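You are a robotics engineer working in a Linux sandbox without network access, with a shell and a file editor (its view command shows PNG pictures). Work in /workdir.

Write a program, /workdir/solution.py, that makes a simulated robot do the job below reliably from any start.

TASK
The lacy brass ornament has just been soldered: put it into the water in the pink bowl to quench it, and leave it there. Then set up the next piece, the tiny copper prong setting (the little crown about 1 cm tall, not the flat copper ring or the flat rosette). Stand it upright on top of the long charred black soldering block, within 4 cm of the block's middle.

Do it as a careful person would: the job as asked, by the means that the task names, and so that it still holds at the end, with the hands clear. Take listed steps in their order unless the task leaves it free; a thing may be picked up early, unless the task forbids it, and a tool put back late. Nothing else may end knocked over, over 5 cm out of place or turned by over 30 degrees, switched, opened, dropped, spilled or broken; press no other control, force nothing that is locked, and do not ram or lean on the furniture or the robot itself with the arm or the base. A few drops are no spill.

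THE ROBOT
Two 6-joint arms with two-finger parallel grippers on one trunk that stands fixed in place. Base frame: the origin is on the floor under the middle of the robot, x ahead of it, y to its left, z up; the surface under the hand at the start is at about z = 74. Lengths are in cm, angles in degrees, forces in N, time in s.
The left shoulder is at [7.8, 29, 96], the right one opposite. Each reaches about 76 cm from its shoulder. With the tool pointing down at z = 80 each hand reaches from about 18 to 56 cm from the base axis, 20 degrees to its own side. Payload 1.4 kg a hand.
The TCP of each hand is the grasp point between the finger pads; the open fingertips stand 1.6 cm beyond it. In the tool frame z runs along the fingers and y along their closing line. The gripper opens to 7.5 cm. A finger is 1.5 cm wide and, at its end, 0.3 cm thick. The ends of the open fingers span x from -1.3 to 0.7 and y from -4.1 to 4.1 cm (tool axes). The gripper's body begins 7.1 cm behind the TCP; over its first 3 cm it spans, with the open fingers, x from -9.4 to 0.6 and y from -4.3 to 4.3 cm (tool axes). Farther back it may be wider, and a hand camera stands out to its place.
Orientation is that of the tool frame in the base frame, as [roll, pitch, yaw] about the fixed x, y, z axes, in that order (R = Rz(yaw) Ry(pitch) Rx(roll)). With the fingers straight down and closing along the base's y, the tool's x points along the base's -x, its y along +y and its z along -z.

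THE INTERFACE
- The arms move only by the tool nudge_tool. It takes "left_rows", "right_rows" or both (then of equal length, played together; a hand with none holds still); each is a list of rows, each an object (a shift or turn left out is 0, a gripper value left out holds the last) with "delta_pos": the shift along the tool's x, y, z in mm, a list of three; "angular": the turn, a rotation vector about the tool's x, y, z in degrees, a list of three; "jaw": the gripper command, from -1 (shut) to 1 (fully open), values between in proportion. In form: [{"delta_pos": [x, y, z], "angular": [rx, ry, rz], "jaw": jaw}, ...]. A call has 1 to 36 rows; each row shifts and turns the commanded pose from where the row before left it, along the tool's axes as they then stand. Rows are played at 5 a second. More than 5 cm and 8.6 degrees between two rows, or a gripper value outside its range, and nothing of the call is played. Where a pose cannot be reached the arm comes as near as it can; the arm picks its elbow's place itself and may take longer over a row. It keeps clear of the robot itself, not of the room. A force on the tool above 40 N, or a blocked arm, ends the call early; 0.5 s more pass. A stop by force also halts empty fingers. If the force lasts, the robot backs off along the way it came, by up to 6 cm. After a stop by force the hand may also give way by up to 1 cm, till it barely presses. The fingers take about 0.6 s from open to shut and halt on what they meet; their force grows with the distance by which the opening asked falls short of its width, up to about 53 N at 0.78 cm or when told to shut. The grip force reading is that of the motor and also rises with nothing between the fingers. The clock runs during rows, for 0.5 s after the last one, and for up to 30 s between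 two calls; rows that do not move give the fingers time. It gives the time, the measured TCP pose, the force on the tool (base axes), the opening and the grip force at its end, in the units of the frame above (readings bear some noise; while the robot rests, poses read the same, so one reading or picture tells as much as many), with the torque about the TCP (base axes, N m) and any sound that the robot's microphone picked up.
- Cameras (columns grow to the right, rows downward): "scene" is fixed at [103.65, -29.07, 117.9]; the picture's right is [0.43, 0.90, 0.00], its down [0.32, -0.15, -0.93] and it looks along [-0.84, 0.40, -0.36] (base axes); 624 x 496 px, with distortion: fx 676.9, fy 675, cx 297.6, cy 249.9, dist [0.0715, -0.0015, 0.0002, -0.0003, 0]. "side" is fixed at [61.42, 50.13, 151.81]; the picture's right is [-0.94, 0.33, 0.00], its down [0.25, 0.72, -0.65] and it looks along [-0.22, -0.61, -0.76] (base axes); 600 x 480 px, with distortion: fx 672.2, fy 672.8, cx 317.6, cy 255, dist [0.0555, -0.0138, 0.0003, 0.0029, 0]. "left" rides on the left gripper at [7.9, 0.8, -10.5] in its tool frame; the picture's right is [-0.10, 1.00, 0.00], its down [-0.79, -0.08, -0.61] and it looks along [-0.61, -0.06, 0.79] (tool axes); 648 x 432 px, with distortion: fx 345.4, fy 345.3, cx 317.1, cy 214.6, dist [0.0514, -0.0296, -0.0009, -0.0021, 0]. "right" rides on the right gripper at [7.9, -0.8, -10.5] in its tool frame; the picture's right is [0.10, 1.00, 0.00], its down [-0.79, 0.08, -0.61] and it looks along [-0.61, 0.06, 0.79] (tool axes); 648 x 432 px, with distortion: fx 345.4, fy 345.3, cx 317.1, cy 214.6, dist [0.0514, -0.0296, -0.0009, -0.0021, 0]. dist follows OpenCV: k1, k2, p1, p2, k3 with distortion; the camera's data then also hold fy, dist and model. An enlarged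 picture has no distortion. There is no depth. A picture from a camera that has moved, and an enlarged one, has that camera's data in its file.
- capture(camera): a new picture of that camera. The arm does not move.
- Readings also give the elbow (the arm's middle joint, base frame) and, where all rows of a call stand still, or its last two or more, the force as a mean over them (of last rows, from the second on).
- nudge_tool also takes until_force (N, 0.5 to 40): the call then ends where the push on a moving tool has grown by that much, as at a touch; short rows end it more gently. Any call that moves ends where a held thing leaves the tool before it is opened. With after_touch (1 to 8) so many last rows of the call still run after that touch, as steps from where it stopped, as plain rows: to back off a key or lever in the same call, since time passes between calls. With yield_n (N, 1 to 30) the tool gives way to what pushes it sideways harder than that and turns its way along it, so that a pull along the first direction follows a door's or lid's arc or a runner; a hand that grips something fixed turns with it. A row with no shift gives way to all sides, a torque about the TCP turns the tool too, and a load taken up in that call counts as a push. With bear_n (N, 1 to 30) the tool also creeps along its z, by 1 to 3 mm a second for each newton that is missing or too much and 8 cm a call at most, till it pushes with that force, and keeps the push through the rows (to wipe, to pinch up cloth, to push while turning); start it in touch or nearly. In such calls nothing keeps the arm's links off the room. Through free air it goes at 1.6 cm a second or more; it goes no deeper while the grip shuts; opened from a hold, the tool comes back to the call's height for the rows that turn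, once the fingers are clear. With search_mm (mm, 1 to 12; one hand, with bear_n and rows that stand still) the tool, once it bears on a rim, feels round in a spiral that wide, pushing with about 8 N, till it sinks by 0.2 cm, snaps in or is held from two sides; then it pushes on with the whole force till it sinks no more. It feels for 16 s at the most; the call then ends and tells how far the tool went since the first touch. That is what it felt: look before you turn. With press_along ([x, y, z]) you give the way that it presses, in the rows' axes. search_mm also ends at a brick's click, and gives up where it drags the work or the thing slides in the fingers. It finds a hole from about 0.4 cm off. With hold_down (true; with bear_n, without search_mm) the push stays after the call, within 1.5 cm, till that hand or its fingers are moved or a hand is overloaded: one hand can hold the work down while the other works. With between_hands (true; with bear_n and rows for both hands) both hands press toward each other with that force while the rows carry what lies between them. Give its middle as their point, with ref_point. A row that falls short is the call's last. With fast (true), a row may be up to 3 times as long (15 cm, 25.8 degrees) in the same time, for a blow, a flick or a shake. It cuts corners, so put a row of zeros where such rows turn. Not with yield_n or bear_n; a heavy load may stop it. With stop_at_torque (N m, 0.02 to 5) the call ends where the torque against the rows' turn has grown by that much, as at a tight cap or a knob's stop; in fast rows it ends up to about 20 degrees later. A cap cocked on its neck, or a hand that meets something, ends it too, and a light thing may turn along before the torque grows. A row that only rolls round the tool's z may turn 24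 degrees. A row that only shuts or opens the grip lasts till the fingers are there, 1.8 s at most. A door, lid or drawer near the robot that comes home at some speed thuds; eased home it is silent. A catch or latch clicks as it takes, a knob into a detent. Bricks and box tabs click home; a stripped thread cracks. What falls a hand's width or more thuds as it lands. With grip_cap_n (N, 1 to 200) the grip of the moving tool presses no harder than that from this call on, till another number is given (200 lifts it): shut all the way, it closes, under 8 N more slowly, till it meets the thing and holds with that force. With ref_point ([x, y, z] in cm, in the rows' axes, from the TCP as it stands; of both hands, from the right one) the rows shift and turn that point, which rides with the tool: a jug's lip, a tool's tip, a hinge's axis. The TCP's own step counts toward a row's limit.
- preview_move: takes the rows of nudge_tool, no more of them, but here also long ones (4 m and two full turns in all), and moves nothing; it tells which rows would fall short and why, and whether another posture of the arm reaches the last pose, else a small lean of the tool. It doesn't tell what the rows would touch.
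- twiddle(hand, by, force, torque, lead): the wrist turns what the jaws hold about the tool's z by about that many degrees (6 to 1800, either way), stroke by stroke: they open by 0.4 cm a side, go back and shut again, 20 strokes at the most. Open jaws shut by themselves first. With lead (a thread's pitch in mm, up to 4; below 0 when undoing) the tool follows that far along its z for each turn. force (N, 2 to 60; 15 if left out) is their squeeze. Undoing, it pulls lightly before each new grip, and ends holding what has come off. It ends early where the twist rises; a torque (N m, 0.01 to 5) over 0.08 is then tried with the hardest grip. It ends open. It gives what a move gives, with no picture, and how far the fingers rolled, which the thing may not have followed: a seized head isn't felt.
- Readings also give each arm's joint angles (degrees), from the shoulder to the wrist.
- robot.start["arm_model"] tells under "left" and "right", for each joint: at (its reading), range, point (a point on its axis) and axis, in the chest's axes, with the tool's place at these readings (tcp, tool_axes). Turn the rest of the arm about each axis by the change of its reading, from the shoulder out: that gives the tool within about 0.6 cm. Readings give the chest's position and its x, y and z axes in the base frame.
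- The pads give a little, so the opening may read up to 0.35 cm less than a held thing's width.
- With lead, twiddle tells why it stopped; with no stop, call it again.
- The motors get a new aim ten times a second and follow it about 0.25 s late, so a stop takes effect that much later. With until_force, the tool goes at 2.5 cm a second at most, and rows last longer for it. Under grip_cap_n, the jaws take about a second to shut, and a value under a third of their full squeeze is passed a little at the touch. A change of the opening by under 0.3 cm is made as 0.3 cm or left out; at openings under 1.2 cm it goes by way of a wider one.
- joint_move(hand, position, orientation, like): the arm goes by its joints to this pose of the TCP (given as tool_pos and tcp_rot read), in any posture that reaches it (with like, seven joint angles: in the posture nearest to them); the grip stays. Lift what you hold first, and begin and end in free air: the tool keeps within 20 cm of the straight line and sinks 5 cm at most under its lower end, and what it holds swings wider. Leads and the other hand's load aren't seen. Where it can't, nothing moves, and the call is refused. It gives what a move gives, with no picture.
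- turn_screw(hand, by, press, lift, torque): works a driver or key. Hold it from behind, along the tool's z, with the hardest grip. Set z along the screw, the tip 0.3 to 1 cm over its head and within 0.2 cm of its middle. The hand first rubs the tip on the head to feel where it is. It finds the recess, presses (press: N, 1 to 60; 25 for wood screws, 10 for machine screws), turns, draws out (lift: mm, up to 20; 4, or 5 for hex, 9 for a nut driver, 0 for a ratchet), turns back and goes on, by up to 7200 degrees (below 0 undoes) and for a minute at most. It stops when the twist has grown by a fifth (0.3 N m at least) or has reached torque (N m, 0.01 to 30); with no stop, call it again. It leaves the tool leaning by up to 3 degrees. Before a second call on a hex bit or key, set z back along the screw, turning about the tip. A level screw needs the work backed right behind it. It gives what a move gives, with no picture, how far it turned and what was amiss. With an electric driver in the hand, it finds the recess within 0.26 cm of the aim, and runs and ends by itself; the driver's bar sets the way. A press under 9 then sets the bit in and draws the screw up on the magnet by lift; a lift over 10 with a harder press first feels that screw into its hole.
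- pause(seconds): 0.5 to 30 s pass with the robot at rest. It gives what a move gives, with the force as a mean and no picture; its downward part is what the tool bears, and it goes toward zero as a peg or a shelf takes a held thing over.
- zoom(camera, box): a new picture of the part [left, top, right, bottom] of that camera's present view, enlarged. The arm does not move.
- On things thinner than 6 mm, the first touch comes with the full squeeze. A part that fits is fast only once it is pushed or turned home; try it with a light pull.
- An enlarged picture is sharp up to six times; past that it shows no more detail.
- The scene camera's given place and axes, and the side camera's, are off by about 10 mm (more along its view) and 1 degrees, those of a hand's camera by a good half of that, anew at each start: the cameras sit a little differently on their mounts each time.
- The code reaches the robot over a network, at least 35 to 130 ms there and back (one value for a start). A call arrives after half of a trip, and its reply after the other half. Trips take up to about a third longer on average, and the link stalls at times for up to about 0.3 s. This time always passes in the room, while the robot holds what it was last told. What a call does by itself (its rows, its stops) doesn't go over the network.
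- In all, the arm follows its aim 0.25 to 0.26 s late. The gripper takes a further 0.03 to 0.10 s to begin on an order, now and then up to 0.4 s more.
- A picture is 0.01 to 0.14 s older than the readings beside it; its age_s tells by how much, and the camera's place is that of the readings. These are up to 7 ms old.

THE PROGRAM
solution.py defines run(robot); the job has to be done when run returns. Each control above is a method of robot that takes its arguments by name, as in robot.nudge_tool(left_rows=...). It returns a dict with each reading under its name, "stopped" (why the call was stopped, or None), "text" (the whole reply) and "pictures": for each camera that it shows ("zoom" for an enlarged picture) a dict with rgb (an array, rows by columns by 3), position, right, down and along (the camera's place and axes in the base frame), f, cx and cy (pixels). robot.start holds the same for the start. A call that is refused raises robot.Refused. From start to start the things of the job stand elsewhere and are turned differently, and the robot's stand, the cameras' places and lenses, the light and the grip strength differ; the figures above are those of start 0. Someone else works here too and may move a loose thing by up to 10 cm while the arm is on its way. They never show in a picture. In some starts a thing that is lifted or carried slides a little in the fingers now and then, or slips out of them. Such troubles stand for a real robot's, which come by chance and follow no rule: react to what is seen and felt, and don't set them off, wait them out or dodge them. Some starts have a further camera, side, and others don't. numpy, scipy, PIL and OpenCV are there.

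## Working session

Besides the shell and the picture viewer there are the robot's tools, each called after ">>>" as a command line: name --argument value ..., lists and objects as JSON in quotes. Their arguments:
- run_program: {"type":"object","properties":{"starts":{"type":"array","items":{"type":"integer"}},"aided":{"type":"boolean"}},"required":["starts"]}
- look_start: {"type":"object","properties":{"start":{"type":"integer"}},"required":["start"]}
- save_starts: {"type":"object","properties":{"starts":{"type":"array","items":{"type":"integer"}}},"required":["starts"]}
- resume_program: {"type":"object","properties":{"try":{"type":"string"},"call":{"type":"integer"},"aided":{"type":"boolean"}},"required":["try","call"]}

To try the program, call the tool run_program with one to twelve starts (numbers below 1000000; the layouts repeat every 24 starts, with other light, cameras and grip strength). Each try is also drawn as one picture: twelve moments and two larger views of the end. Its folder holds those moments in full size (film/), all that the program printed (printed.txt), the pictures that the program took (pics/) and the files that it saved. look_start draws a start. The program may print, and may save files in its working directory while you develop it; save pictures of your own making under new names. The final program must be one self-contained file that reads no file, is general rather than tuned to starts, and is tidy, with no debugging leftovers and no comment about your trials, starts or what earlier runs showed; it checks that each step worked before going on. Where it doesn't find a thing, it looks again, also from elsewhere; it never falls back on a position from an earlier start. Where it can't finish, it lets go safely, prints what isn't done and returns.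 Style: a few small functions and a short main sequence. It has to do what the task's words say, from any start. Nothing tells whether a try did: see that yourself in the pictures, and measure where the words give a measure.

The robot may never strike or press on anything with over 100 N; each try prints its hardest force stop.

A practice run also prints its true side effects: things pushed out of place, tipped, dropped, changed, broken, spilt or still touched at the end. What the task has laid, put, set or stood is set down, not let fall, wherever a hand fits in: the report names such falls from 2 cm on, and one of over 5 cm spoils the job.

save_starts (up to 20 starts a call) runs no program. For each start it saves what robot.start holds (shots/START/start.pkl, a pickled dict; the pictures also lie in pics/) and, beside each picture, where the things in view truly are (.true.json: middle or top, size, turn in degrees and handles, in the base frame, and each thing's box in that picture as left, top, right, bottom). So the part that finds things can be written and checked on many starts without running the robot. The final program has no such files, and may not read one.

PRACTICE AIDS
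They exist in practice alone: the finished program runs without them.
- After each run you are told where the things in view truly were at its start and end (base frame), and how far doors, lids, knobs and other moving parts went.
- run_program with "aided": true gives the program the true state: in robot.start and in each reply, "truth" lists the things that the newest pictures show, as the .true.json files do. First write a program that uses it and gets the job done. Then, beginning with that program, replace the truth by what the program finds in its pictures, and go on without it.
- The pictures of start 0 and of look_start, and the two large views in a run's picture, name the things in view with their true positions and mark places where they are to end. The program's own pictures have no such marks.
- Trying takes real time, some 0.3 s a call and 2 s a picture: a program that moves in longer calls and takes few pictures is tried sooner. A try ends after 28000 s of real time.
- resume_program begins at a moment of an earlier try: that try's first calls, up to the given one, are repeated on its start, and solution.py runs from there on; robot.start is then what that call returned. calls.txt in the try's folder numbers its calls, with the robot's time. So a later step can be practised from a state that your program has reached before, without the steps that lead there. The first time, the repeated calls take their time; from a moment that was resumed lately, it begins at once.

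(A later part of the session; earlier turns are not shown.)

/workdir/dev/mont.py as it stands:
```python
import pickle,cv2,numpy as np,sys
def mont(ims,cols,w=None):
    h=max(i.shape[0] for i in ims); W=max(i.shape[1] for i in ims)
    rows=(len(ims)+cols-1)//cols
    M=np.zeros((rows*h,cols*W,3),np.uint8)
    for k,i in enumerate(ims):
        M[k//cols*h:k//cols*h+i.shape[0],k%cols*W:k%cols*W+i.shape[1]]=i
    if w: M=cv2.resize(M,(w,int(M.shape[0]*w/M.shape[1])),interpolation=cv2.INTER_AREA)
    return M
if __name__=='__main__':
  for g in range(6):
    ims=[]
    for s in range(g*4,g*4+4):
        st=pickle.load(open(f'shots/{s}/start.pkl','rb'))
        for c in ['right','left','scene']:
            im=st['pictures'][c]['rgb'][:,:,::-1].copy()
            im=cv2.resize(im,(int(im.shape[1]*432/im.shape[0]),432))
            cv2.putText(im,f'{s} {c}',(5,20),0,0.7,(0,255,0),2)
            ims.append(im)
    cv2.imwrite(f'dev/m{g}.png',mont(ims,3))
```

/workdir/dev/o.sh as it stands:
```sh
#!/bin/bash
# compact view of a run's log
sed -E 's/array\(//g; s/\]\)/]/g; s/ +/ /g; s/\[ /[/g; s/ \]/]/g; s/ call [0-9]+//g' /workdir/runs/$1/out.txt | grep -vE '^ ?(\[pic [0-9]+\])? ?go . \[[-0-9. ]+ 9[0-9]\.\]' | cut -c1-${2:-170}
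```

>>> run_program --starts '[24,25,26,27,28,29,30,31]'

```text
start 24: the program ran to its end; ended at 198 s after 161 calls; force stops 0; side effects: none; picture: runs/014_start24/film.png
truly, at the start (base frame, cm): brass filigree ornament middle [40.4, -4.1, 78.2], turned -90.0 degrees; pink quench bowl middle [54.0, -8.0, 76.8], turned -90.0 degrees; copper prong setting middle [55.9, 8.8, 74.4], turned -159.0 degrees; charred soldering block middle [38.6, 6.8, 76.1], turned -90.0 degrees; sooted clay tile middle [33.9, 7.4, 74.4], turned -90.0 degrees; flux brush middle [28.7, -6.4, 76.8], turned -91.0 degrees; round wooden block middle [35.3, -12.5, 78.1], turned -90.0 degrees; broken black tile middle [43.7, 9.8, 74.4], turned -90.0 degrees; flux dish middle [28.9, -8.6, 75.5], turned -90.0 degrees; copper halo ring middle [28.5, -17.8, 74.1], turned -90.0 degrees; steel binding wire middle [34.0, -21.0, 74.0], turned -90.0 degrees; chain nose pliers handle middle [28.4, -26.7, 74.5], turned to 0.0 degrees (shut 0.0, open 35.0); chain nose pliers middle [31.2, -26.6, 74.5], turned -90.0 degrees; bent copper strip middle [34.6, -29.9, 74.0], turned -90.0 degrees; tiny copper rosette middle [48.5, -18.1, 74.1], turned -90.0 degrees; brass square middle [36.6, -34.4, 74.0], turned -90.0 degrees
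truly, at the end (base frame, cm): brass filigree ornament middle [53.7, -8.4, 75.3], turned -149.0 degrees; pink quench bowl middle [54.0, -8.0, 76.8], turned -90.0 degrees; copper prong setting middle [39.3, 5.7, 77.8], turned 145.0 degrees; charred soldering block middle [38.6, 6.7, 76.1], turned -90.0 degrees; chain nose pliers middle [31.2, -26.6, 74.5], turned -90.0 degrees; chain nose pliers handle middle [28.4, -26.7, 74.5], turned to 0.0 degrees (shut 0.0, open 35.0); bent copper strip middle [34.6, -29.9, 74.0], turned -90.0 degrees; fine copper wire middle [34.2, -38.3, 74.0], turned -90.0 degrees; bright copper wire middle [36.2, -36.4, 74.2], turned -90.0 degrees; brass square middle [36.6, -34.4, 74.0], turned -90.0 degrees; thick copper wire middle [37.2, -36.9, 74.1], turned -90.0 degrees; clay crucible middle [40.5, -38.2, 75.4], turned -98.0 degrees; bright copper wire middle [39.1, -33.9, 74.1], turned -90.0 degrees; rusty chasing punch middle [34.4, -44.2, 74.6], turned -90.0 degrees; jump ring middle [36.5, -25.2, 74.0], turned -90.0 degrees; fine copper wire middle [35.1, -43.9, 74.0], turned -90.0 degrees
truly, parts that move: chain nose pliers handle turns from 0 (shut) to 35 (open) degrees: 0 at the start, 0 to 0 on the way, 0 at the end; blue lined tool drawer slides from 0 (shut) to 330 (open) mm: 0 at the start, 0 to 0 on the way, 0 at the end; soldering tweezers leaf turns from 0 (shut) to 2 (open) degrees: -0 at the start, -0 to -0 on the way, -0 at the end
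! the crown has moved
Done: the ornament lies in the water and the crown stands on the block.

start 25: the program ran to its end; ended at 169 s after 151 calls; force stops 0; side effects: none; picture: runs/014_start25/film.png
truly, at the start (base frame, cm): brass filigree ornament middle [40.4, 0.9, 78.2], turned -90.0 degrees; pink quench bowl middle [54.0, -3.0, 76.8], turned -90.0 degrees; copper prong setting middle [51.1, 8.5, 74.4], turned 119.0 degrees; charred soldering block middle [38.6, 11.8, 76.1], turned -90.0 degrees; flux brush middle [28.7, -1.4, 76.8], turned -91.0 degrees; round wooden block middle [35.3, -7.5, 78.1], turned -90.0 degrees; flux dish middle [28.9, -3.6, 75.5], turned -90.0 degrees; sooted clay tile middle [33.9, 12.4, 74.4], turned -90.0 degrees; copper halo ring middle [28.5, -12.8, 74.1], turned -90.0 degrees; steel binding wire middle [34.0, -16.0, 74.0], turned -90.0 degrees; chain nose pliers handle middle [28.4, -21.7, 74.5], turned to 0.0 degrees (shut 0.0, open 35.0); broken black tile middle [43.7, 14.8, 74.4], turned -90.0 degrees; chain nose pliers middle [31.2, -21.6, 74.5], turned -90.0 degrees; jump ring middle [36.5, -20.2, 74.0], turned -90.0 degrees; bent copper strip middle [34.6, -24.9, 74.0], turned -90.0 degrees; tiny copper rosette middle [48.5, -13.1, 74.1], turned -90.0 degrees
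truly, at the end (base frame, cm): brass filigree ornament middle [53.8, -3.3, 75.3], turned -145.0 degrees; pink quench bowl middle [54.0, -2.9, 76.8], turned -90.0 degrees; copper prong setting middle [39.0, 11.0, 77.8], turned 150.0 degrees; charred soldering block middle [38.6, 11.7, 76.1], turned -90.0 degrees; fine copper wire middle [34.2, -33.3, 74.0], turned -90.0 degrees; rusty chasing punch middle [34.4, -39.2, 74.6], turned -90.0 degrees; bright copper wire middle [36.2, -31.4, 74.2], turned -90.0 degrees; fine copper wire middle [35.1, -38.9, 74.0], turned -90.0 degrees; fine copper wire middle [34.9, -39.2, 74.0], turned -90.0 degrees; thick copper wire middle [37.2, -31.9, 74.1], turned -90.0 degrees; clay crucible middle [40.5, -33.2, 75.4], turned -98.0 degrees; brass square middle [36.6, -29.4, 74.0], turned -90.0 degrees; chain nose pliers middle [31.2, -21.6, 74.5], turned -90.0 degrees; brass shanked ball burr middle [32.9, -43.7, 74.2], turned -90.0 degrees; bent copper strip middle [34.6, -24.9, 74.0], turned -90.0 degrees; chain nose pliers handle middle [28.4, -21.7, 74.5], turned to 0.0 degrees (shut 0.0, open 35.0)
truly, parts that move: chain nose pliers handle turns from 0 (shut) to 35 (open) degrees: 0 at the start, 0 to 0 on the way, 0 at the end; blue lined tool drawer slides from 0 (shut) to 330 (open) mm: 0 at the start, 0 to 0 on the way, 0 at the end
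Done: the ornament lies in the water and the crown stands on the block.

start 26: the program ran to its end; ended at 161 s after 146 calls; force stops 0; side effects: none; picture: runs/014_start26/film.png
truly, at the start (base frame, cm): brass filigree ornament middle [45.4, -4.1, 78.2], turned -90.0 degrees; pink quench bowl middle [59.0, -8.0, 76.8], turned -90.0 degrees; copper prong setting middle [57.3, 8.9, 74.4], turned -136.0 degrees; charred soldering block middle [43.6, 6.8, 76.1], turned -90.0 degrees; flux brush middle [33.7, -6.4, 76.8], turned -91.0 degrees; flux dish middle [33.9, -8.6, 75.5], turned -90.0 degrees; round wooden block middle [40.3, -12.5, 78.1], turned -90.0 degrees; copper halo ring middle [33.5, -17.8, 74.1], turned -90.0 degrees; sooted clay tile middle [38.9, 7.4, 74.4], turned -90.0 degrees; chain nose pliers handle middle [33.4, -26.7, 74.5], turned to 0.0 degrees (shut 0.0, open 35.0); steel binding wire middle [39.0, -21.0, 74.0], turned -90.0 degrees; chain nose pliers middle [36.2, -26.6, 74.5], turned -90.0 degrees; broken black tile middle [48.7, 9.8, 74.4], turned -90.0 degrees; jump ring middle [41.5, -25.2, 74.0], turned -90.0 degrees; bent copper strip middle [39.6, -29.9, 74.0], turned -90.0 degrees; bent wire snippet middle [43.9, -27.7, 74.0], turned -90.0 degrees
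truly, at the end (base frame, cm): brass filigree ornament middle [59.0, -7.7, 75.3], turned -152.0 degrees; pink quench bowl middle [58.9, -7.7, 76.8], turned -90.0 degrees; copper prong setting middle [43.6, 6.5, 77.8], turned -120.0 degrees; charred soldering block middle [43.6, 6.8, 76.1], turned -90.0 degrees; chain nose pliers handle middle [33.4, -26.7, 74.5], turned to 0.0 degrees (shut 0.0, open 35.0); chain nose pliers middle [36.2, -26.6, 74.5], turned -90.0 degrees; bent copper strip middle [39.6, -29.9, 74.0], turned -90.0 degrees; fine copper wire middle [39.2, -38.3, 74.0], turned -90.0 degrees; bright copper wire middle [41.2, -36.4, 74.2], turned -90.0 degrees; brass square middle [41.6, -34.4, 74.0], turned -90.0 degrees; thick copper wire middle [42.2, -36.9, 74.1], turned -90.0 degrees; rusty chasing punch middle [39.4, -44.2, 74.6], turned -90.0 degrees; jump ring middle [41.5, -25.2, 74.0], turned -90.0 degrees; bright copper wire middle [44.1, -33.9, 74.1], turned -90.0 degrees; copper halo ring middle [33.5, -17.8, 74.1], turned -90.0 degrees; clay crucible middle [45.5, -38.2, 75.4], turned -98.0 degrees
truly, parts that move: chain nose pliers handle turns from 0 (shut) to 35 (open) degrees: 0 at the start, 0 to 0 on the way, 0 at the end; blue lined tool drawer slides from 0 (shut) to 330 (open) mm: 0 at the start, 0 to 0 on the way, 0 at the end
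Done: the ornament lies in the water and the crown stands on the block.

start 27: the program ran to its end; ended at 398 s after 493 calls; force stops 0; side effects: crown piece was dropped, not set down; brass filigree ornament was let fall 7 cm into its place; picture: runs/014_start27/film.png
truly, at the start (base frame, cm): brass filigree ornament middle [40.4, -4.1, 78.2], turned -90.0 degrees; pink quench bowl middle [54.0, -8.0, 76.8], turned -90.0 degrees; copper prong setting middle [55.0, 9.9, 74.4], turned 176.0 degrees; charred soldering block middle [38.6, 6.8, 76.1], turned -90.0 degrees; round wooden block middle [35.3, -12.5, 78.1], turned -90.0 degrees; flux brush middle [28.7, -6.4, 76.8], turned -91.0 degrees; flux dish middle [28.9, -8.6, 75.5], turned -90.0 degrees; copper halo ring middle [28.5, -17.8, 74.1], turned -90.0 degrees; steel binding wire middle [34.0, -21.0, 74.0], turned -90.0 degrees; sooted clay tile middle [33.9, 7.4, 74.4], turned -90.0 degrees; chain nose pliers handle middle [28.4, -26.7, 74.5], turned to 0.0 degrees (shut 0.0, open 35.0); jump ring middle [36.5, -25.2, 74.0], turned -90.0 degrees; chain nose pliers middle [31.2, -26.6, 74.5], turned -90.0 degrees; broken black tile middle [43.7, 9.8, 74.4], turned -90.0 degrees; bent copper strip middle [34.6, -29.9, 74.0], turned -90.0 degrees; tiny copper rosette middle [48.5, -18.1, 74.1], turned -90.0 degrees
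truly, at the end (base frame, cm): brass filigree ornament middle [45.6, -5.4, 76.1], turned -79.0 degrees; pink quench bowl middle [54.0, -8.0, 76.8], turned -90.0 degrees; copper prong setting middle [55.0, 9.9, 74.4], turned 176.0 degrees; charred soldering block middle [38.6, 6.8, 76.1], turned -90.0 degrees; chain nose pliers middle [31.2, -26.6, 74.5], turned -90.0 degrees; chain nose pliers handle middle [28.4, -26.7, 74.5], turned to 0.0 degrees (shut 0.0, open 35.0); bent copper strip middle [34.6, -29.9, 74.0], turned -90.0 degrees; fine copper wire middle [34.2, -38.3, 74.0], turned -90.0 degrees; bright copper wire middle [36.2, -36.4, 74.2], turned -90.0 degrees; brass square middle [36.6, -34.4, 74.0], turned -90.0 degrees; thick copper wire middle [37.2, -36.9, 74.1], turned -90.0 degrees; clay crucible middle [40.5, -38.2, 75.4], turned -98.0 degrees; bright copper wire middle [39.1, -33.9, 74.1], turned -90.0 degrees; rusty chasing punch middle [34.4, -44.2, 74.6], turned -90.0 degrees; fine copper wire middle [35.1, -43.9, 74.0], turned -90.0 degrees; fine copper wire middle [34.9, -44.2, 74.0], turned -90.0 degrees
truly, parts that move: chain nose pliers handle turns from 0 (shut) to 35 (open) degrees: 0 at the start, 0 to 0 on the way, 0 at the end; blue lined tool drawer slides from 0 (shut) to 330 (open) mm: 0 at the start, 0 to 0 on the way, 0 at the end
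STOP stopped in row 9 (right hand): the held thing left the tool; the commanded pose is now the measured one
! the ornament slipped out of the fingers
! the ornament has moved
! the ornament has moved
! the ornament is nowhere to be seen
! the ornament is nowhere to be seen
! the ornament has moved
! the ornament is nowhere to be seen
! the ornament has moved
! the ornament is nowhere to be seen
! the ornament has moved
Not done: quenching the ornament and setting up the crown, since the ornament has moved.

start 28: the program ran to its end; ended at 157 s after 137 calls; force stops 0; side effects: none; picture: runs/014_start28/film.png
truly, at the start (base frame, cm): brass filigree ornament middle [35.3, -3.5, 78.2], turned 82.0 degrees; pink quench bowl middle [49.0, -8.0, 76.8], turned -90.0 degrees; copper prong setting middle [47.3, 19.7, 74.4], turned -158.0 degrees; charred soldering block middle [33.6, 6.8, 76.1], turned -90.0 degrees; rusty chasing punch middle [29.4, -44.2, 74.6], turned -90.0 degrees; fine copper wire middle [29.9, -44.2, 74.0], turned -90.0 degrees; fine copper wire middle [30.1, -43.9, 74.0], turned -90.0 degrees; brass shanked ball burr middle [27.9, -48.7, 74.2], turned -90.0 degrees; clay crucible middle [35.5, -38.2, 75.4], turned -98.0 degrees; fine copper wire middle [29.2, -38.3, 74.0], turned -90.0 degrees; red wire coil middle [36.0, -49.1, 75.9], turned -90.0 degrees; sooted clay tile middle [28.9, 7.4, 74.4], turned -90.0 degrees; thick copper wire middle [32.2, -36.9, 74.1], turned -90.0 degrees; brass sheet middle [34.8, -49.4, 74.0], turned -90.0 degrees; bright copper wire middle [31.2, -36.4, 74.2], turned -90.0 degrees; broken black tile middle [38.7, 9.8, 74.4], turned -90.0 degrees
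truly, at the end (base frame, cm): brass filigree ornament middle [49.7, -7.7, 75.3], turned 29.0 degrees; pink quench bowl middle [49.0, -8.0, 76.8], turned -90.0 degrees; copper prong setting middle [33.9, 6.3, 77.8], turned 139.0 degrees; charred soldering block middle [33.6, 6.8, 76.1], turned -90.0 degrees; bright copper wire middle [31.2, -36.4, 74.2], turned -90.0 degrees; clay crucible middle [35.5, -38.2, 75.4], turned -98.0 degrees; brass square middle [31.6, -34.4, 74.0], turned -90.0 degrees; chain nose pliers middle [26.2, -26.6, 74.5], turned -90.0 degrees; thick copper wire middle [32.2, -36.9, 74.1], turned -90.0 degrees; fine copper wire middle [29.2, -38.3, 74.0], turned -90.0 degrees; bent copper strip middle [29.7, -29.9, 74.0], turned -90.0 degrees; bright copper wire middle [34.1, -33.9, 74.1], turned -90.0 degrees; chain nose pliers handle middle [23.4, -26.7, 74.5], turned to 0.0 degrees (shut 0.0, open 35.0); rusty chasing punch middle [29.4, -44.2, 74.6], turned -90.0 degrees; jump ring middle [31.5, -25.2, 74.0], turned -90.0 degrees; fine copper wire middle [30.1, -43.9, 74.0], turned -90.0 degrees
truly, parts that move: chain nose pliers handle turns from 0 (shut) to 35 (open) degrees: 0 at the start, 0 to 0 on the way, 0 at the end; blue lined tool drawer slides from 0 (shut) to 330 (open) mm: 0 at the start, 0 to 0 on the way, 0 at the end
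Done: the ornament lies in the water and the crown stands on the block.

start 29: the program ran to its end; ended at 157 s after 147 calls; force stops 0; side effects: none; picture: runs/014_start29/film.png
truly, at the start (base frame, cm): brass filigree ornament middle [45.4, -4.1, 78.2], turned -90.0 degrees; pink quench bowl middle [59.0, -8.0, 76.8], turned -90.0 degrees; copper prong setting middle [59.3, 8.1, 74.4], turned -54.0 degrees; charred soldering block middle [43.6, 6.8, 76.1], turned -90.0 degrees; sooted clay tile middle [38.9, 7.4, 74.4], turned -90.0 degrees; flux brush middle [33.7, -6.4, 76.8], turned -91.0 degrees; flux dish middle [33.9, -8.6, 75.5], turned -90.0 degrees; round wooden block middle [40.3, -12.5, 78.1], turned -90.0 degrees; copper halo ring middle [33.5, -17.8, 74.1], turned -90.0 degrees; broken black tile middle [48.7, 9.8, 74.4], turned -90.0 degrees; chain nose pliers handle middle [33.4, -26.7, 74.5], turned to 0.0 degrees (shut 0.0, open 35.0); steel binding wire middle [39.0, -21.0, 74.0], turned -90.0 degrees; chain nose pliers middle [36.2, -26.6, 74.5], turned -90.0 degrees; bent copper strip middle [39.6, -29.9, 74.0], turned -90.0 degrees; brass square middle [41.6, -34.4, 74.0], turned -90.0 degrees; tiny copper rosette middle [53.5, -18.1, 74.1], turned -90.0 degrees
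truly, at the end (base frame, cm): brass filigree ornament middle [58.7, -8.5, 75.3], turned -149.0 degrees; pink quench bowl middle [59.1, -8.3, 76.8], turned -89.0 degrees; copper prong setting middle [43.2, 6.7, 77.8], turned -32.0 degrees; charred soldering block middle [43.6, 6.7, 76.1], turned -90.0 degrees; chain nose pliers handle middle [33.4, -26.7, 74.5], turned to 0.0 degrees (shut 0.0, open 35.0); chain nose pliers middle [36.2, -26.6, 74.5], turned -90.0 degrees; fine copper wire middle [39.2, -38.3, 74.0], turned -90.0 degrees; bent copper strip middle [39.6, -29.9, 74.0], turned -90.0 degrees; bright copper wire middle [41.2, -36.4, 74.2], turned -90.0 degrees; brass square middle [41.6, -34.4, 74.0], turned -90.0 degrees; thick copper wire middle [42.2, -36.9, 74.1], turned -90.0 degrees; rusty chasing punch middle [39.4, -44.2, 74.6], turned -90.0 degrees; fine copper wire middle [39.9, -44.2, 74.0], turned -90.0 degrees; bright copper wire middle [44.1, -33.9, 74.1], turned -90.0 degrees; jump ring middle [41.5, -25.2, 74.0], turned -90.0 degrees; clay crucible middle [45.5, -38.2, 75.4], turned -98.0 degrees
truly, parts that move: chain nose pliers handle turns from 0 (shut) to 35 (open) degrees: 0 at the start, 0 to 0 on the way, 0 at the end; blue lined tool drawer slides from 0 (shut) to 330 (open) mm: 0 at the start, 0 to 0 on the way, 0 at the end
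Done: the ornament lies in the water and the crown stands on the block.

start 30: the program ran to its end; ended at 153 s after 137 calls; force stops 0; side effects: none; picture: runs/014_start30/film.png
truly, at the start (base frame, cm): brass filigree ornament middle [40.4, -4.0, 78.2], turned -90.0 degrees; pink quench bowl middle [54.0, -8.0, 76.8], turned -90.0 degrees; copper prong setting middle [52.1, 16.2, 74.4], turned 144.0 degrees; charred soldering block middle [38.6, 6.8, 76.1], turned -90.0 degrees; rusty chasing punch middle [34.4, -44.2, 74.6], turned -90.0 degrees; sooted clay tile middle [33.9, 7.4, 74.4], turned -90.0 degrees; brass shanked ball burr middle [32.9, -48.7, 74.2], turned -90.0 degrees; fine copper wire middle [34.9, -44.2, 74.0], turned -90.0 degrees; fine copper wire middle [35.1, -43.9, 74.0], turned -90.0 degrees; fine copper wire middle [34.2, -38.3, 74.0], turned -90.0 degrees; small plastic disc middle [31.0, -55.9, 74.2], turned -90.0 degrees; bright copper wire middle [36.2, -36.4, 74.2], turned -90.0 degrees; thick copper wire middle [37.2, -36.9, 74.1], turned -90.0 degrees; clay crucible middle [40.5, -38.2, 75.4], turned -98.0 degrees; red wire coil middle [41.0, -49.1, 75.9], turned -90.0 degrees; broken black tile middle [43.7, 9.8, 74.4], turned -90.0 degrees
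truly, at the end (base frame, cm): brass filigree ornament middle [53.6, -8.4, 75.3], turned -149.0 degrees; pink quench bowl middle [54.0, -8.0, 76.8], turned -90.0 degrees; copper prong setting middle [38.8, 9.8, 77.8], turned 146.0 degrees; charred soldering block middle [38.6, 6.7, 76.1], turned -90.0 degrees; chain nose pliers middle [31.2, -26.6, 74.5], turned -90.0 degrees; chain nose pliers handle middle [28.4, -26.7, 74.5], turned to 0.0 degrees (shut 0.0, open 35.0); bent copper strip middle [34.7, -29.9, 74.0], turned -90.0 degrees; fine copper wire middle [34.2, -38.3, 74.0], turned -90.0 degrees; bright copper wire middle [36.2, -36.4, 74.2], turned -90.0 degrees; brass square middle [36.6, -34.4, 74.0], turned -90.0 degrees; thick copper wire middle [37.2, -36.9, 74.1], turned -90.0 degrees; clay crucible middle [40.5, -38.2, 75.4], turned -98.0 degrees; bright copper wire middle [39.1, -33.9, 74.1], turned -90.0 degrees; rusty chasing punch middle [34.4, -44.2, 74.6], turned -90.0 degrees; fine copper wire middle [35.1, -43.9, 74.0], turned -90.0 degrees; fine copper wire middle [34.9, -44.2, 74.0], turned -90.0 degrees
truly, parts that move: chain nose pliers handle turns from 0 (shut) to 35 (open) degrees: 0 at the start, 0 to 0 on the way, 0 at the end; blue lined tool drawer slides from 0 (shut) to 330 (open) mm: 0 at the start, 0 to 0 on the way, 0 at the end
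Done: the ornament lies in the water and the crown stands on the block.

start 31: the program ran to its end; ended at 200 s after 172 calls; force stops 0; side effects: none; picture: runs/014_start31/film.png
truly, at the start (base frame, cm): brass filigree ornament middle [35.4, -9.1, 78.2], turned -90.0 degrees; pink quench bowl middle [49.0, -13.0, 76.8], turned -90.0 degrees; copper prong setting middle [49.3, 4.1, 74.4], turned 86.0 degrees; charred soldering block middle [33.6, 1.8, 76.1], turned -90.0 degrees; round wooden block middle [30.3, -17.5, 78.1], turned -90.0 degrees; flux brush middle [23.7, -11.4, 76.8], turned -91.0 degrees; flux dish middle [23.9, -13.6, 75.5], turned -90.0 degrees; broken black tile middle [38.7, 4.8, 74.4], turned -90.0 degrees; sooted clay tile middle [28.9, 2.4, 74.4], turned -90.0 degrees; copper halo ring middle [23.5, -22.8, 74.1], turned -90.0 degrees; steel binding wire middle [29.0, -26.0, 74.0], turned -90.0 degrees; tiny copper rosette middle [43.5, -23.1, 74.1], turned -90.0 degrees; jump ring middle [31.5, -30.2, 74.0], turned -90.0 degrees; chain nose pliers handle middle [23.4, -31.7, 74.5], turned to 0.0 degrees (shut 0.0, open 35.0); bent wire snippet middle [33.9, -32.7, 74.0], turned -90.0 degrees; chain nose pliers middle [26.2, -31.6, 74.5], turned -90.0 degrees
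truly, at the end (base frame, cm): brass filigree ornament middle [48.5, -13.3, 75.3], turned -152.0 degrees; pink quench bowl middle [49.0, -12.9, 76.8], turned -90.0 degrees; copper prong setting middle [34.5, 1.5, 77.8], turned 133.0 degrees; charred soldering block middle [33.6, 1.8, 76.1], turned -90.0 degrees; chain nose pliers middle [26.2, -31.6, 74.5], turned -90.0 degrees; bent copper strip middle [29.6, -34.9, 74.0], turned -90.0 degrees; chain nose pliers handle middle [23.4, -31.7, 74.5], turned to 0.0 degrees (shut 0.0, open 35.0); jump ring middle [31.5, -30.2, 74.0], turned -90.0 degrees; brass square middle [31.6, -39.4, 74.0], turned -90.0 degrees; bright copper wire middle [31.2, -41.4, 74.2], turned -90.0 degrees; bright copper wire middle [34.1, -38.9, 74.1], turned -90.0 degrees; steel binding wire middle [29.0, -26.0, 74.0], turned -90.0 degrees; thick copper wire middle [32.2, -41.9, 74.1], turned -90.0 degrees; clay crucible middle [35.5, -43.2, 75.4], turned -98.0 degrees; fine copper wire middle [29.2, -43.3, 74.0], turned -90.0 degrees; round wooden block middle [30.3, -17.5, 78.1], turned -90.0 degrees
truly, parts that move: chain nose pliers handle turns from 0 (shut) to 35 (open) degrees: 0 at the start, 0 to 0 on the way, 0 at the end; blue lined tool drawer slides from 0 (shut) to 330 (open) mm: 0 at the start, 0 to 0 on the way, 0 at the end; steel tweezers leaf turns from 0 (shut) to 5 (open) degrees: -0 at the start, -0 to -0 on the way, -0 at the end
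! the crown has moved
Done: the ornament lies in the water and the crown stands on the block.
```

```bash
cd /workdir; dev/o.sh 014_start27 | head -120; echo; dev/o.sh 014_start30 | grep -E "block|survey"
```

```text
 [pic 4]survey right [8.16 -0.79 -10.75] [0.6 2.39 -1.25] 1498 bowl 1.3774058 [53.47 -7.15 80.09]
 block 1.0276198 [38.31 7.2 77.39] 100.50000000000001
 lace [0.16 0.17 0.19 0.19 0.18]
 [pic 5] [pic 6] beads 0.35
 seen ornament guess [40.62 -3.25 77.4] ([40.12, -2.43, 78.46], [6.46, 8.11, -17.99], -96, [0., -0., 1.])
 choose [0.27 84. 10.] 2.5 crowding 0.0
 go r [40.07 -2.86 84.71] err [0.11 0.21 -0.47] 0.7
 [pic 7] beads 0.39
 seen ornament guess [40.12 -2.43 78.46] ([40.42, -2.04, 78.56], [0.23, 0.61, -5.68], -94, [-0.01, -0.02, 1.])
 go r [40.45 -2.04 82.31] err [-0.05 -0.04 0.09] 0.7
 [pic 8] beads 0.41
 seen ornament guess [40.42 -2.04 78.56] ([40.29, -2.13, 78.54], [-0.1 , -0.05, -3.86], -94, [-0.01, -0. , 1.])
 go r [40.32 -2.14 80.59] err [-0.07 0.03 0.09] 0.8
 [pic 9] beads 0.4
 seen ornament guess [40.29 -2.13 78.54] ([40.3 , -2.15, 78.48], [0.04, -0.03, -2.2], -94, [-0.01, -0.01, 1.])
 go r [40.33 -2.15 80.53] err [-0.07 0.04 0.15] 1
 lower [80.68 80.34 79.95 79.47 79.02 78.79] err [0.02 0.01 0.06]
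 [pic 10] beads 0.4
 seen ornament guess [40.3 -2.15 78.48] ([40.35, -2.18, 78.46], [0. , -0.04, -0.33], -94, [-0.01, -0.02, 1.])
 grip 4.77
 go r [40.23 -2.27 82.92] err [-0.15 -0.07 -0.4] 0.7
 [pic 11] choose [6.24 25.71 15.] 6.2 crowding 0.0
STOP stopped in row 9 (right hand): the held thing left the tool; the commanded pose is now the measured one
! the ornament slipped out of the fingers
 [pic 16]survey right [8.17 -0.78 -10.78] [0.5 2.18 -1.21] 1482 bowl 1.3429898 [53.63 -7.15 80.09]
 block 1.0121884 [38.51 7.23 77.38] 100.50000000000001
 lace [0.16 0.17 0.2 0.18 0.18]
 [pic 17] [pic 18] beads 0.01
 seen ornament guess [34. -11.12 77.4] None
 [pic 19] beads 0.02
 seen ornament guess [44.5 -4.25 77.4] None
 [pic 20] beads 0.0
 seen ornament guess [57.75 -32. 77.4] None
 [pic 21] [pic 22] beads 0.0
 seen ornament guess [34.5 -12. 77.4] None
 [pic 23] beads 0.07
 seen ornament guess [44.5 -6.38 77.4] None
 [pic 24] [pic 25] beads 0.01
 seen ornament guess [34.25 -10.5 77.4] None
 [pic 26] beads 0.02
 seen ornament guess [44.12 -3.62 77.4] None
 [pic 27] seen ornament guess [41.38 26.75 77.4] None
 [pic 28] [pic 29] beads 0.02
 seen ornament guess [45. -4.38 77.4] None
 [pic 30] seen ornament guess [47.88 31.88 77.4] None
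 [pic 31] seen ornament guess [46.62 28.25 77.4] None
 [pic 32] [pic 33] beads 0.03
 seen ornament guess [45. -5.25 77.4] None
 [pic 34] beads 0.0
 seen ornament guess [58.88 -32. 77.4] None
 [pic 35] [pic 36] beads 0.01
 seen ornament guess [34. -11.12 77.4] None
 [pic 37] beads 0.01
 seen ornament guess [44.5 -4.5 77.4] None
 [pic 38] beads 0.0
 seen ornament guess [57.62 -32. 77.4] None
 [pic 39] [pic 40] beads 0.0
 seen ornament guess [59.62 -32. 77.4] None
 [pic 41] [pic 42] seen ornament guess [50. 26.25 77.4] None
 [pic 43] [pic 44] beads 0.02
 seen ornament guess [34.25 -10.75 77.4] None
 [pic 45] beads 0.15
 seen ornament guess [44.12 -4.25 77.4] ([44.04, -4. , 76.98], [14.2 , -7.85, -16.09], -165, [0.93, -0.17, 0.32])
 choose [53. 344. 10.] 63.2 crowding 0.19
 go r [43.43 -4.53 83.23] err [-0.1 0.34 0.31] 0.8
 [pic 46] beads 0.09
 seen ornament guess [44.04 -4. 76.98] None
! the ornament has moved
 [pic 51]survey right [8.16 -0.78 -10.75] [0.5 2.22 -1.29] 1321 bowl 1.3649594 [53.63 -7.16 80.09]
 block 1.000576 [38.49 7.12 77.37] 100.50000000000001
 lace [0.16 0.16 0.19 0.18 0.18]
 [pic 52] [pic 53] beads 0.03
 seen ornament guess [33.88 -11.12 77.4] None
 [pic 54] beads 0.02
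 seen ornament guess [44.38 -4.5 77.4] None
 [pic 55] beads 0.01
 seen ornament guess [57.62 -32. 77.4] None
 [pic 56] [pic 57] beads 0.01
 seen ornament guess [34.5 -12. 77.4] None
 [pic 58] [pic 59] beads 0.0
 seen ornament guess [34.38 -10.5 77.4] None
 [pic 60] beads 0.01
 seen ornament guess [44.25 -3.75 77.4] None
 [pic 61] seen ornament guess [41.62 27.12 77.4] None
 [pic 62] [pic 63] beads 0.01
 seen ornament guess [45.12 -4.5 77.4] None
 [pic 64] seen ornament guess [46.38 27.12 77.4] None
 [pic 65] seen ornament guess [48.62 31.88 77.4] None
 [pic 66] [pic 67] beads 0.02
 seen ornament guess [44.88 -5.25 77.4] None
 [pic 68] beads 0.0
 seen ornament guess [58.62 -32. 77.4] None
 [pic 69] [pic 70] beads 0.01
 seen ornament guess [34. -11.12 77.4] None
 [pic 71] beads 0.03
 seen ornament guess [44.5 -4.5 77.4] None
 [pic 72] beads 0.01
 seen ornament guess [57.62 -32. 77.4] None
 [pic 73] [pic 74] beads 0.01
 seen ornament guess [59.38 -32. 77.4] None
 [pic 75] [pic 76] seen ornament guess [49.62 25.75 77.4] None
 [pic 77] [pic 78] beads 0.03
 seen ornament guess [34.62 -10.75 77.4] None
 [pic 79] beads 0.2
 seen ornament guess [44.38 -4. 77.4] ([42.68, -2.83, 79.35], [12.3 , -6.95, -13.8], -119, [0.65, 0.08, 0.76])
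 choose [24.59 8. 5.] 26.0 crowding 0.0
 go r [42.57 -3.55 85.6] err [-0.29 0.07 0.04] 0.8
 [pic 80] beads 0.02
 seen ornament guess [42.68 -2.83 79.35] None
! the ornament has moved
 [pic 85]survey right [8.16 -0.78 -10.75] [0.57 2.43 -1.32] 1426 bowl 1.367317 [53.46 -7.16 80.09]
 block 1.0077896 [38.52 7. 77.38] 100.50000000000001
 lace [0.16 0.17 0.19 0.19 0.18]
 [pic 86] [pic 87] beads 0.01
 seen ornament guess [33.88 -11.25 77.4] None
 [pic 88] beads 0.03
 seen ornament guess [44.38 -4.5 77.4] None
 [pic 89] beads 0.0
 seen ornament guess [57.38 -32. 77.4] None
 [pic 90] [pic 91] beads 0.01

 [pic 4]survey right [7.3 -0.45 -8.81] [-0.59 2.68 -1.88] 1074 bowl 1.3860956 [53.49 -7.13 80.07]
 block 1.0098877 [38.21 7.26 77.43] 100.50000000000001
 [pic 19]survey right [7.3 -0.45 -8.8] [-0.64 2.73 -1.91] 971 bowl 1.4222897 [53.6 -7.07 80.11]
 block 1.028683 [38.31 7.45 77.39] 100.50000000000001
 [pic 24]survey left [8.47 1.1 -10.64] [-1.36 0.45 0.15] 2094 bowl 1.4659232 [53.48 -7.98 80.1]
 block 1.057584 [38.45 6.07 77.38] 99.0
 [pic 40]survey left [8.46 1.1 -10.64] [-1.33 0.41 0.05] 2041 bowl 1.3028246 [53.46 -8.19 80.08]
 block 1.0552247 [38.59 5.98 77.39] 99.0
Done: the ornament lies in the water and the crown stands on the block.
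```

View /workdir/runs/014_start27/film.png

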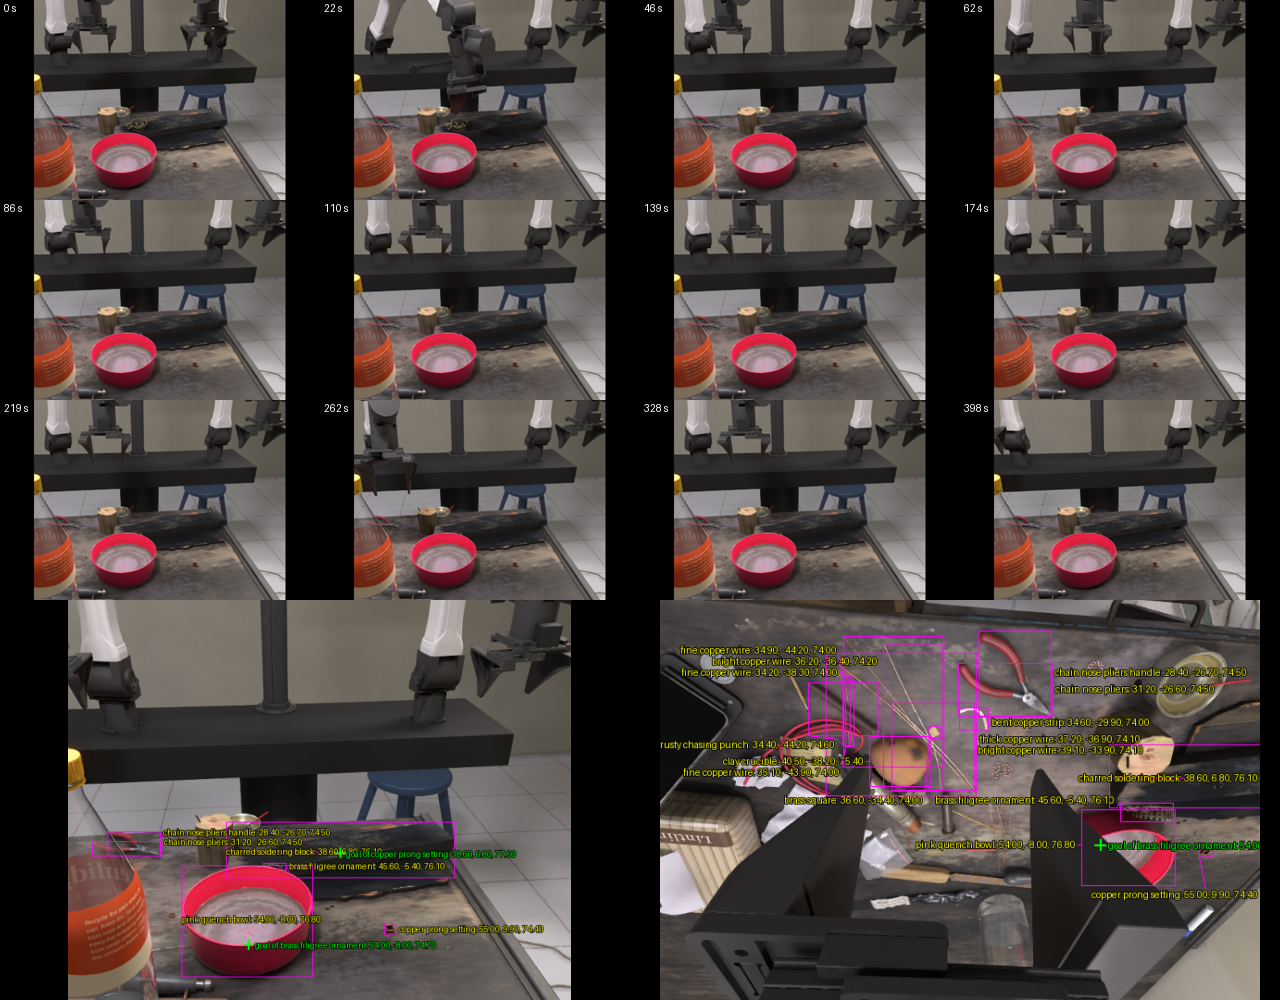

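```bash
cd /workdir; cat dev/show.py; python3 dev/show.py 014_start27 11,19,23,29,33,45,46,79,80 3 1800; dev/o.sh 014_start30 | tail -32
```

```text
import pickle,cv2,sys,numpy as np
sys.path.insert(0,'/workdir/dev')
from mont import mont
def pics(run):
    L=pickle.load(open(f'/workdir/runs/{run}/log.pkl','rb'))
    return [(i,list(r['pictures'].values())[0],r,n,k) for i,(n,k,r) in enumerate(L) if n in('capture','zoom')]
if __name__=='__main__':
    import glob,os
    run=os.path.basename(glob.glob('/workdir/runs/'+sys.argv[1]+'*')[0])
    P=pics(run); sel=eval('np.r_['+sys.argv[2]+']') if len(sys.argv)>2 else range(len(P))
    cols=int(sys.argv[3]) if len(sys.argv)>3 else 5
    ims=[]
    for j in sel:
        if j>=len(P): continue
        i,p,r,n,k=P[j]; im=p['rgb'][:,:,::-1].copy(); s=min(648/im.shape[1],432/im.shape[0])
        im=cv2.resize(im,None,fx=s,fy=s,interpolation=cv2.INTER_AREA); cv2.putText(im,f'{j} c{i}',(5,25),0,0.9,(0,255,0),2); ims.append(im)
    cv2.imwrite('/workdir/dev/a.png',mont(ims,cols,min(int(sys.argv[4]) if len(sys.argv)>4 else 1800,cols*648))); print(len(P))
322
 [pic 28] crown [0.94 0.65] [3. -3.]
 seen crown guess [52.32 15.72 74.] ([52.07, 16.14, 74.59], [0.65, 0.25, -7.67], 54, [0., 0., 1.])
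 choose [0.19 324. 10.] 1.2 crowding 0.0
 go l [51.54 16.53 82.1] err [0.2 -0.76 0.02] 1
 [pic 29] crown [0.94 0.67] [3. -3.]
 seen crown guess [52.07 16.14 74.59] ([52.05, 16.14, 74.69], [0.31, 0.37, -7.43], 54, [0., 0., 1.])
 go l [52.05 16.14 78.44] err [-0.02 -0.14 0.45] 0.8
 [pic 30] crown [0.94 0.76] [3. -3.]
 seen crown guess [52.05 16.14 74.69] ([52.09, 16.15, 74.46], [0.06, 0.15, -4.43], 54, [0., 0., 1.])
 go l [52.09 16.15 76.51] err [-0.16 0. -0.12] 0.8
 [pic 31] crown [0.94 0.86] [4. -3.]
 seen crown guess [52.09 16.15 74.46] ([52.06, 16.11, 74.46], [0.13, -0.05, -1.94], 55, [0., 0., 1.])
 go l [52.06 16.11 76.51] err [-0.13 0.05 -0.11] 1
 lower [76.4 75.92 75.46 75.03 74.65 74.61 74.58 74.55 74.53] err [0. 0.04 1.6]
 [pic 32] crown [0.94 0.91] [7. -3.]
 seen crown guess [52.06 16.11 74.46] ([52.05, 16.05, 74.39], [-0.01, -0.1 , -0.22], 53, [0., 0., 1.])
 grip 1.08
 go l [52.58 16.12 81.3] err [-0.07 0.06 -0.42] 0.7
 [pic 33] choose [0. -36.41 10.] 0.0 crowding 0.0
 go l [38.45 6.07 81.3] err [0.26 -0.05 0.41] 0.8
 [pic 34] go l [38.45 6.07 79.78] err [-0.04 0.03 0.19] 0.7
 lower [79.97 79.61 79.23 78.91 78.49 78.05 78.03 78. 77.98 77.96] err [0.09 -0.03 5.04]
 [pic 35] go l [38.65 6.21 83.1] err [-0.21 0.08 -0.32] 0.7
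 [pic 40]survey left [8.46 1.1 -10.64] [-1.33 0.41 0.05] 2041 bowl 1.3028246 [53.46 -8.19 80.08]
 block 1.0552247 [38.59 5.98 77.39] 99.0
 [pic 41] [pic 42] crown [0.89 0.64] [-1. -3.]
 seen crown guess [38.59 5.98 77.84] ([38.32, 6.36, 77.75], [4.83, -3.93, -18.39], 54, [0., 0., 1.])
 choose [0.09 324. 10.] 0.1 crowding 0.0
 go l [37.97 6.61 84.] err [0.36 -0.17 0.53] 0.8
 [pic 43] crown [0.94 0.73] [3. -4.]
 seen crown guess [38.32 6.36 77.75] ([38.33, 6.23, 77.84], [0. , -0.21, -6.69], 55, [0., 0., 1.])
Done: the ornament lies in the water and the crown stands on the block.
```

View /workdir/dev/a.png

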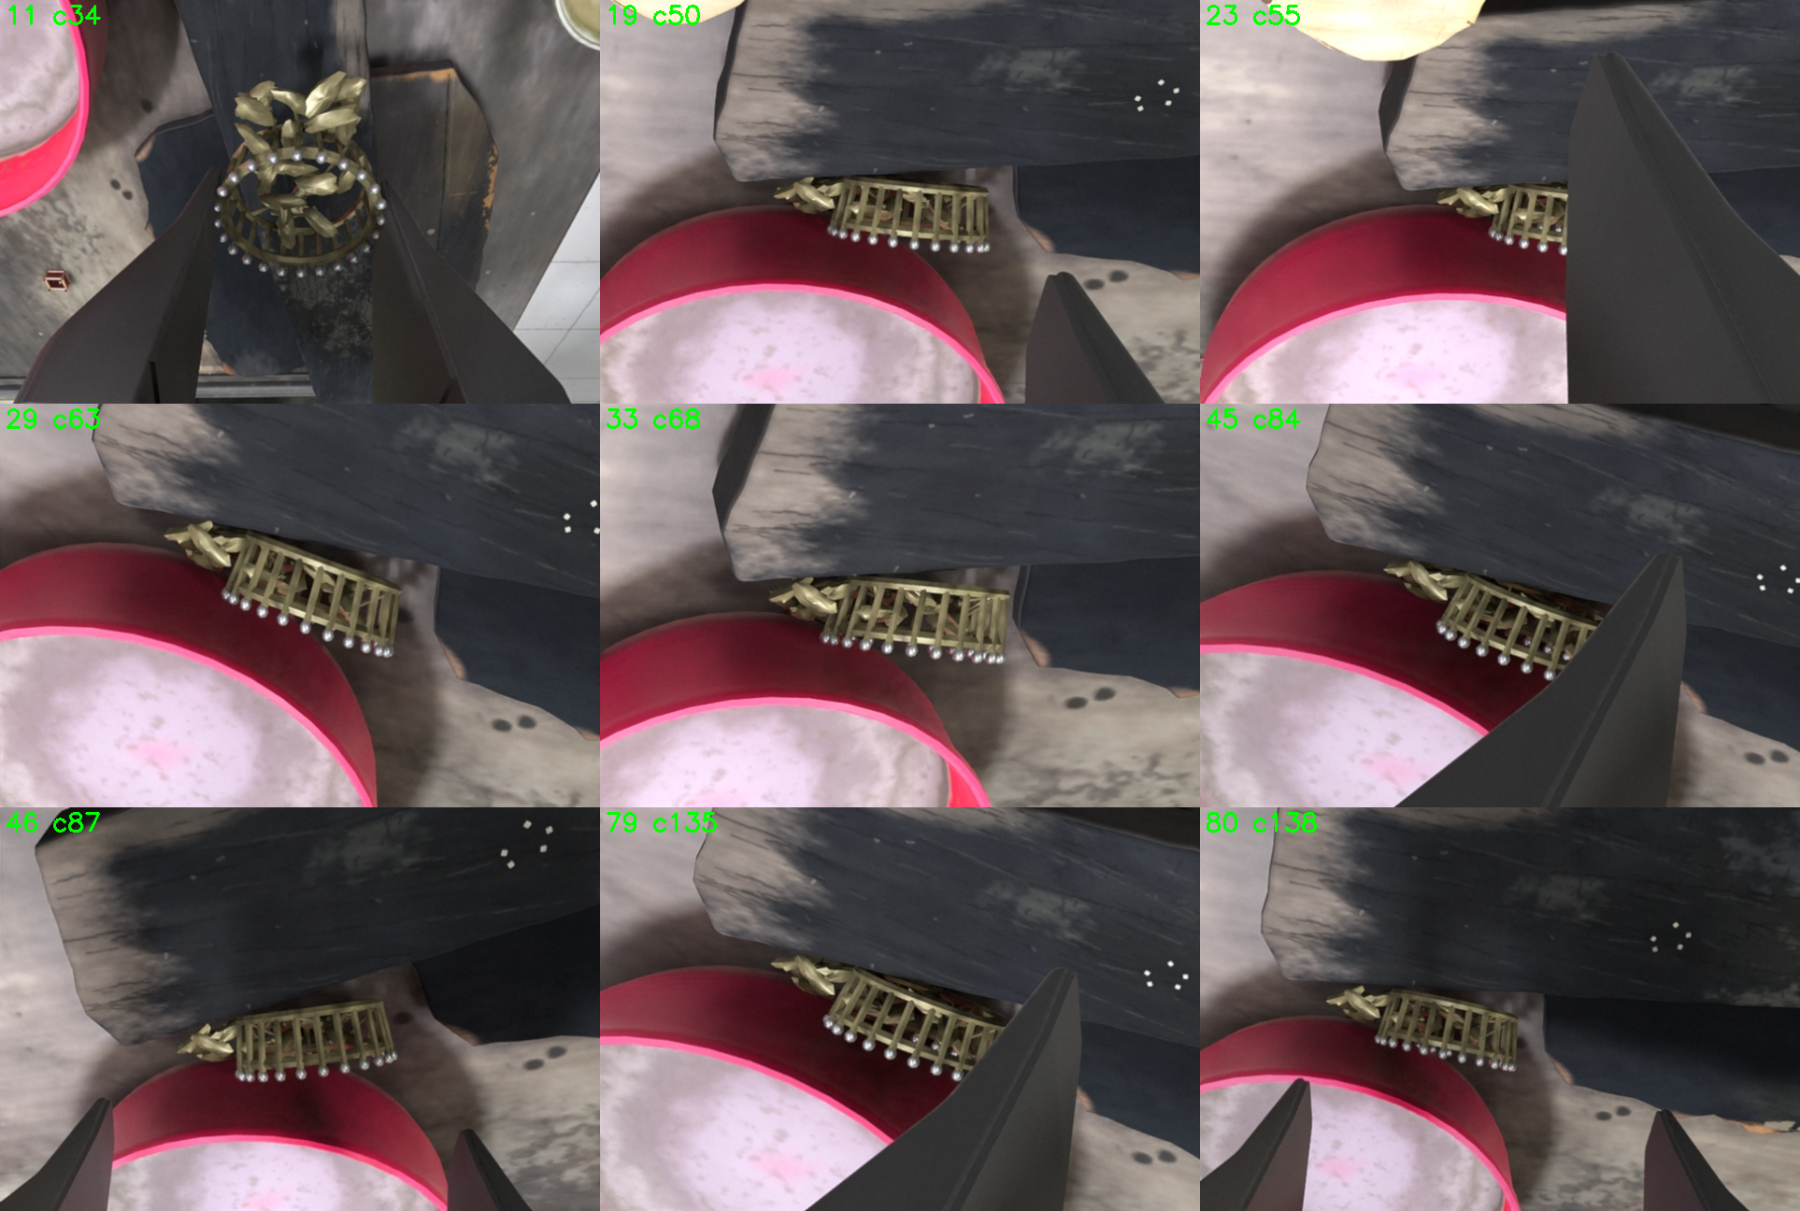

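```bash
cd /workdir; tail -12 runs/014_start30/calls.txt | cut -c1-260; ls runs/014_start30 runs/014_start30/film; python3 dev/show.py 014_start30 34,35,41,42,43 3 1500
```

```text
126 136.5 s capture
127 138.1 s nudge_tool
128 138.1 s capture
129 139.7 s nudge_tool
130 139.7 s capture
131 140.9 s nudge_tool
132 140.9 s capture
133 145.9 s capture
134 146.0 s zoom
135 148.9 s nudge_tool
136 149.0 s zoom
137 152.5 s nudge_tool
runs/014_start30:
calls.txt
film
film.png
log.pkl
out.txt
pics
printed.txt
solution.py

runs/014_start30/film:
00_0s.png
01_12s.png
02_24s.png
03_37s.png
04_49s.png
05_62s.png
06_83s.png
07_98s.png
08_112s.png
09_125s.png
10_141s.png
11_153s.png
44
```

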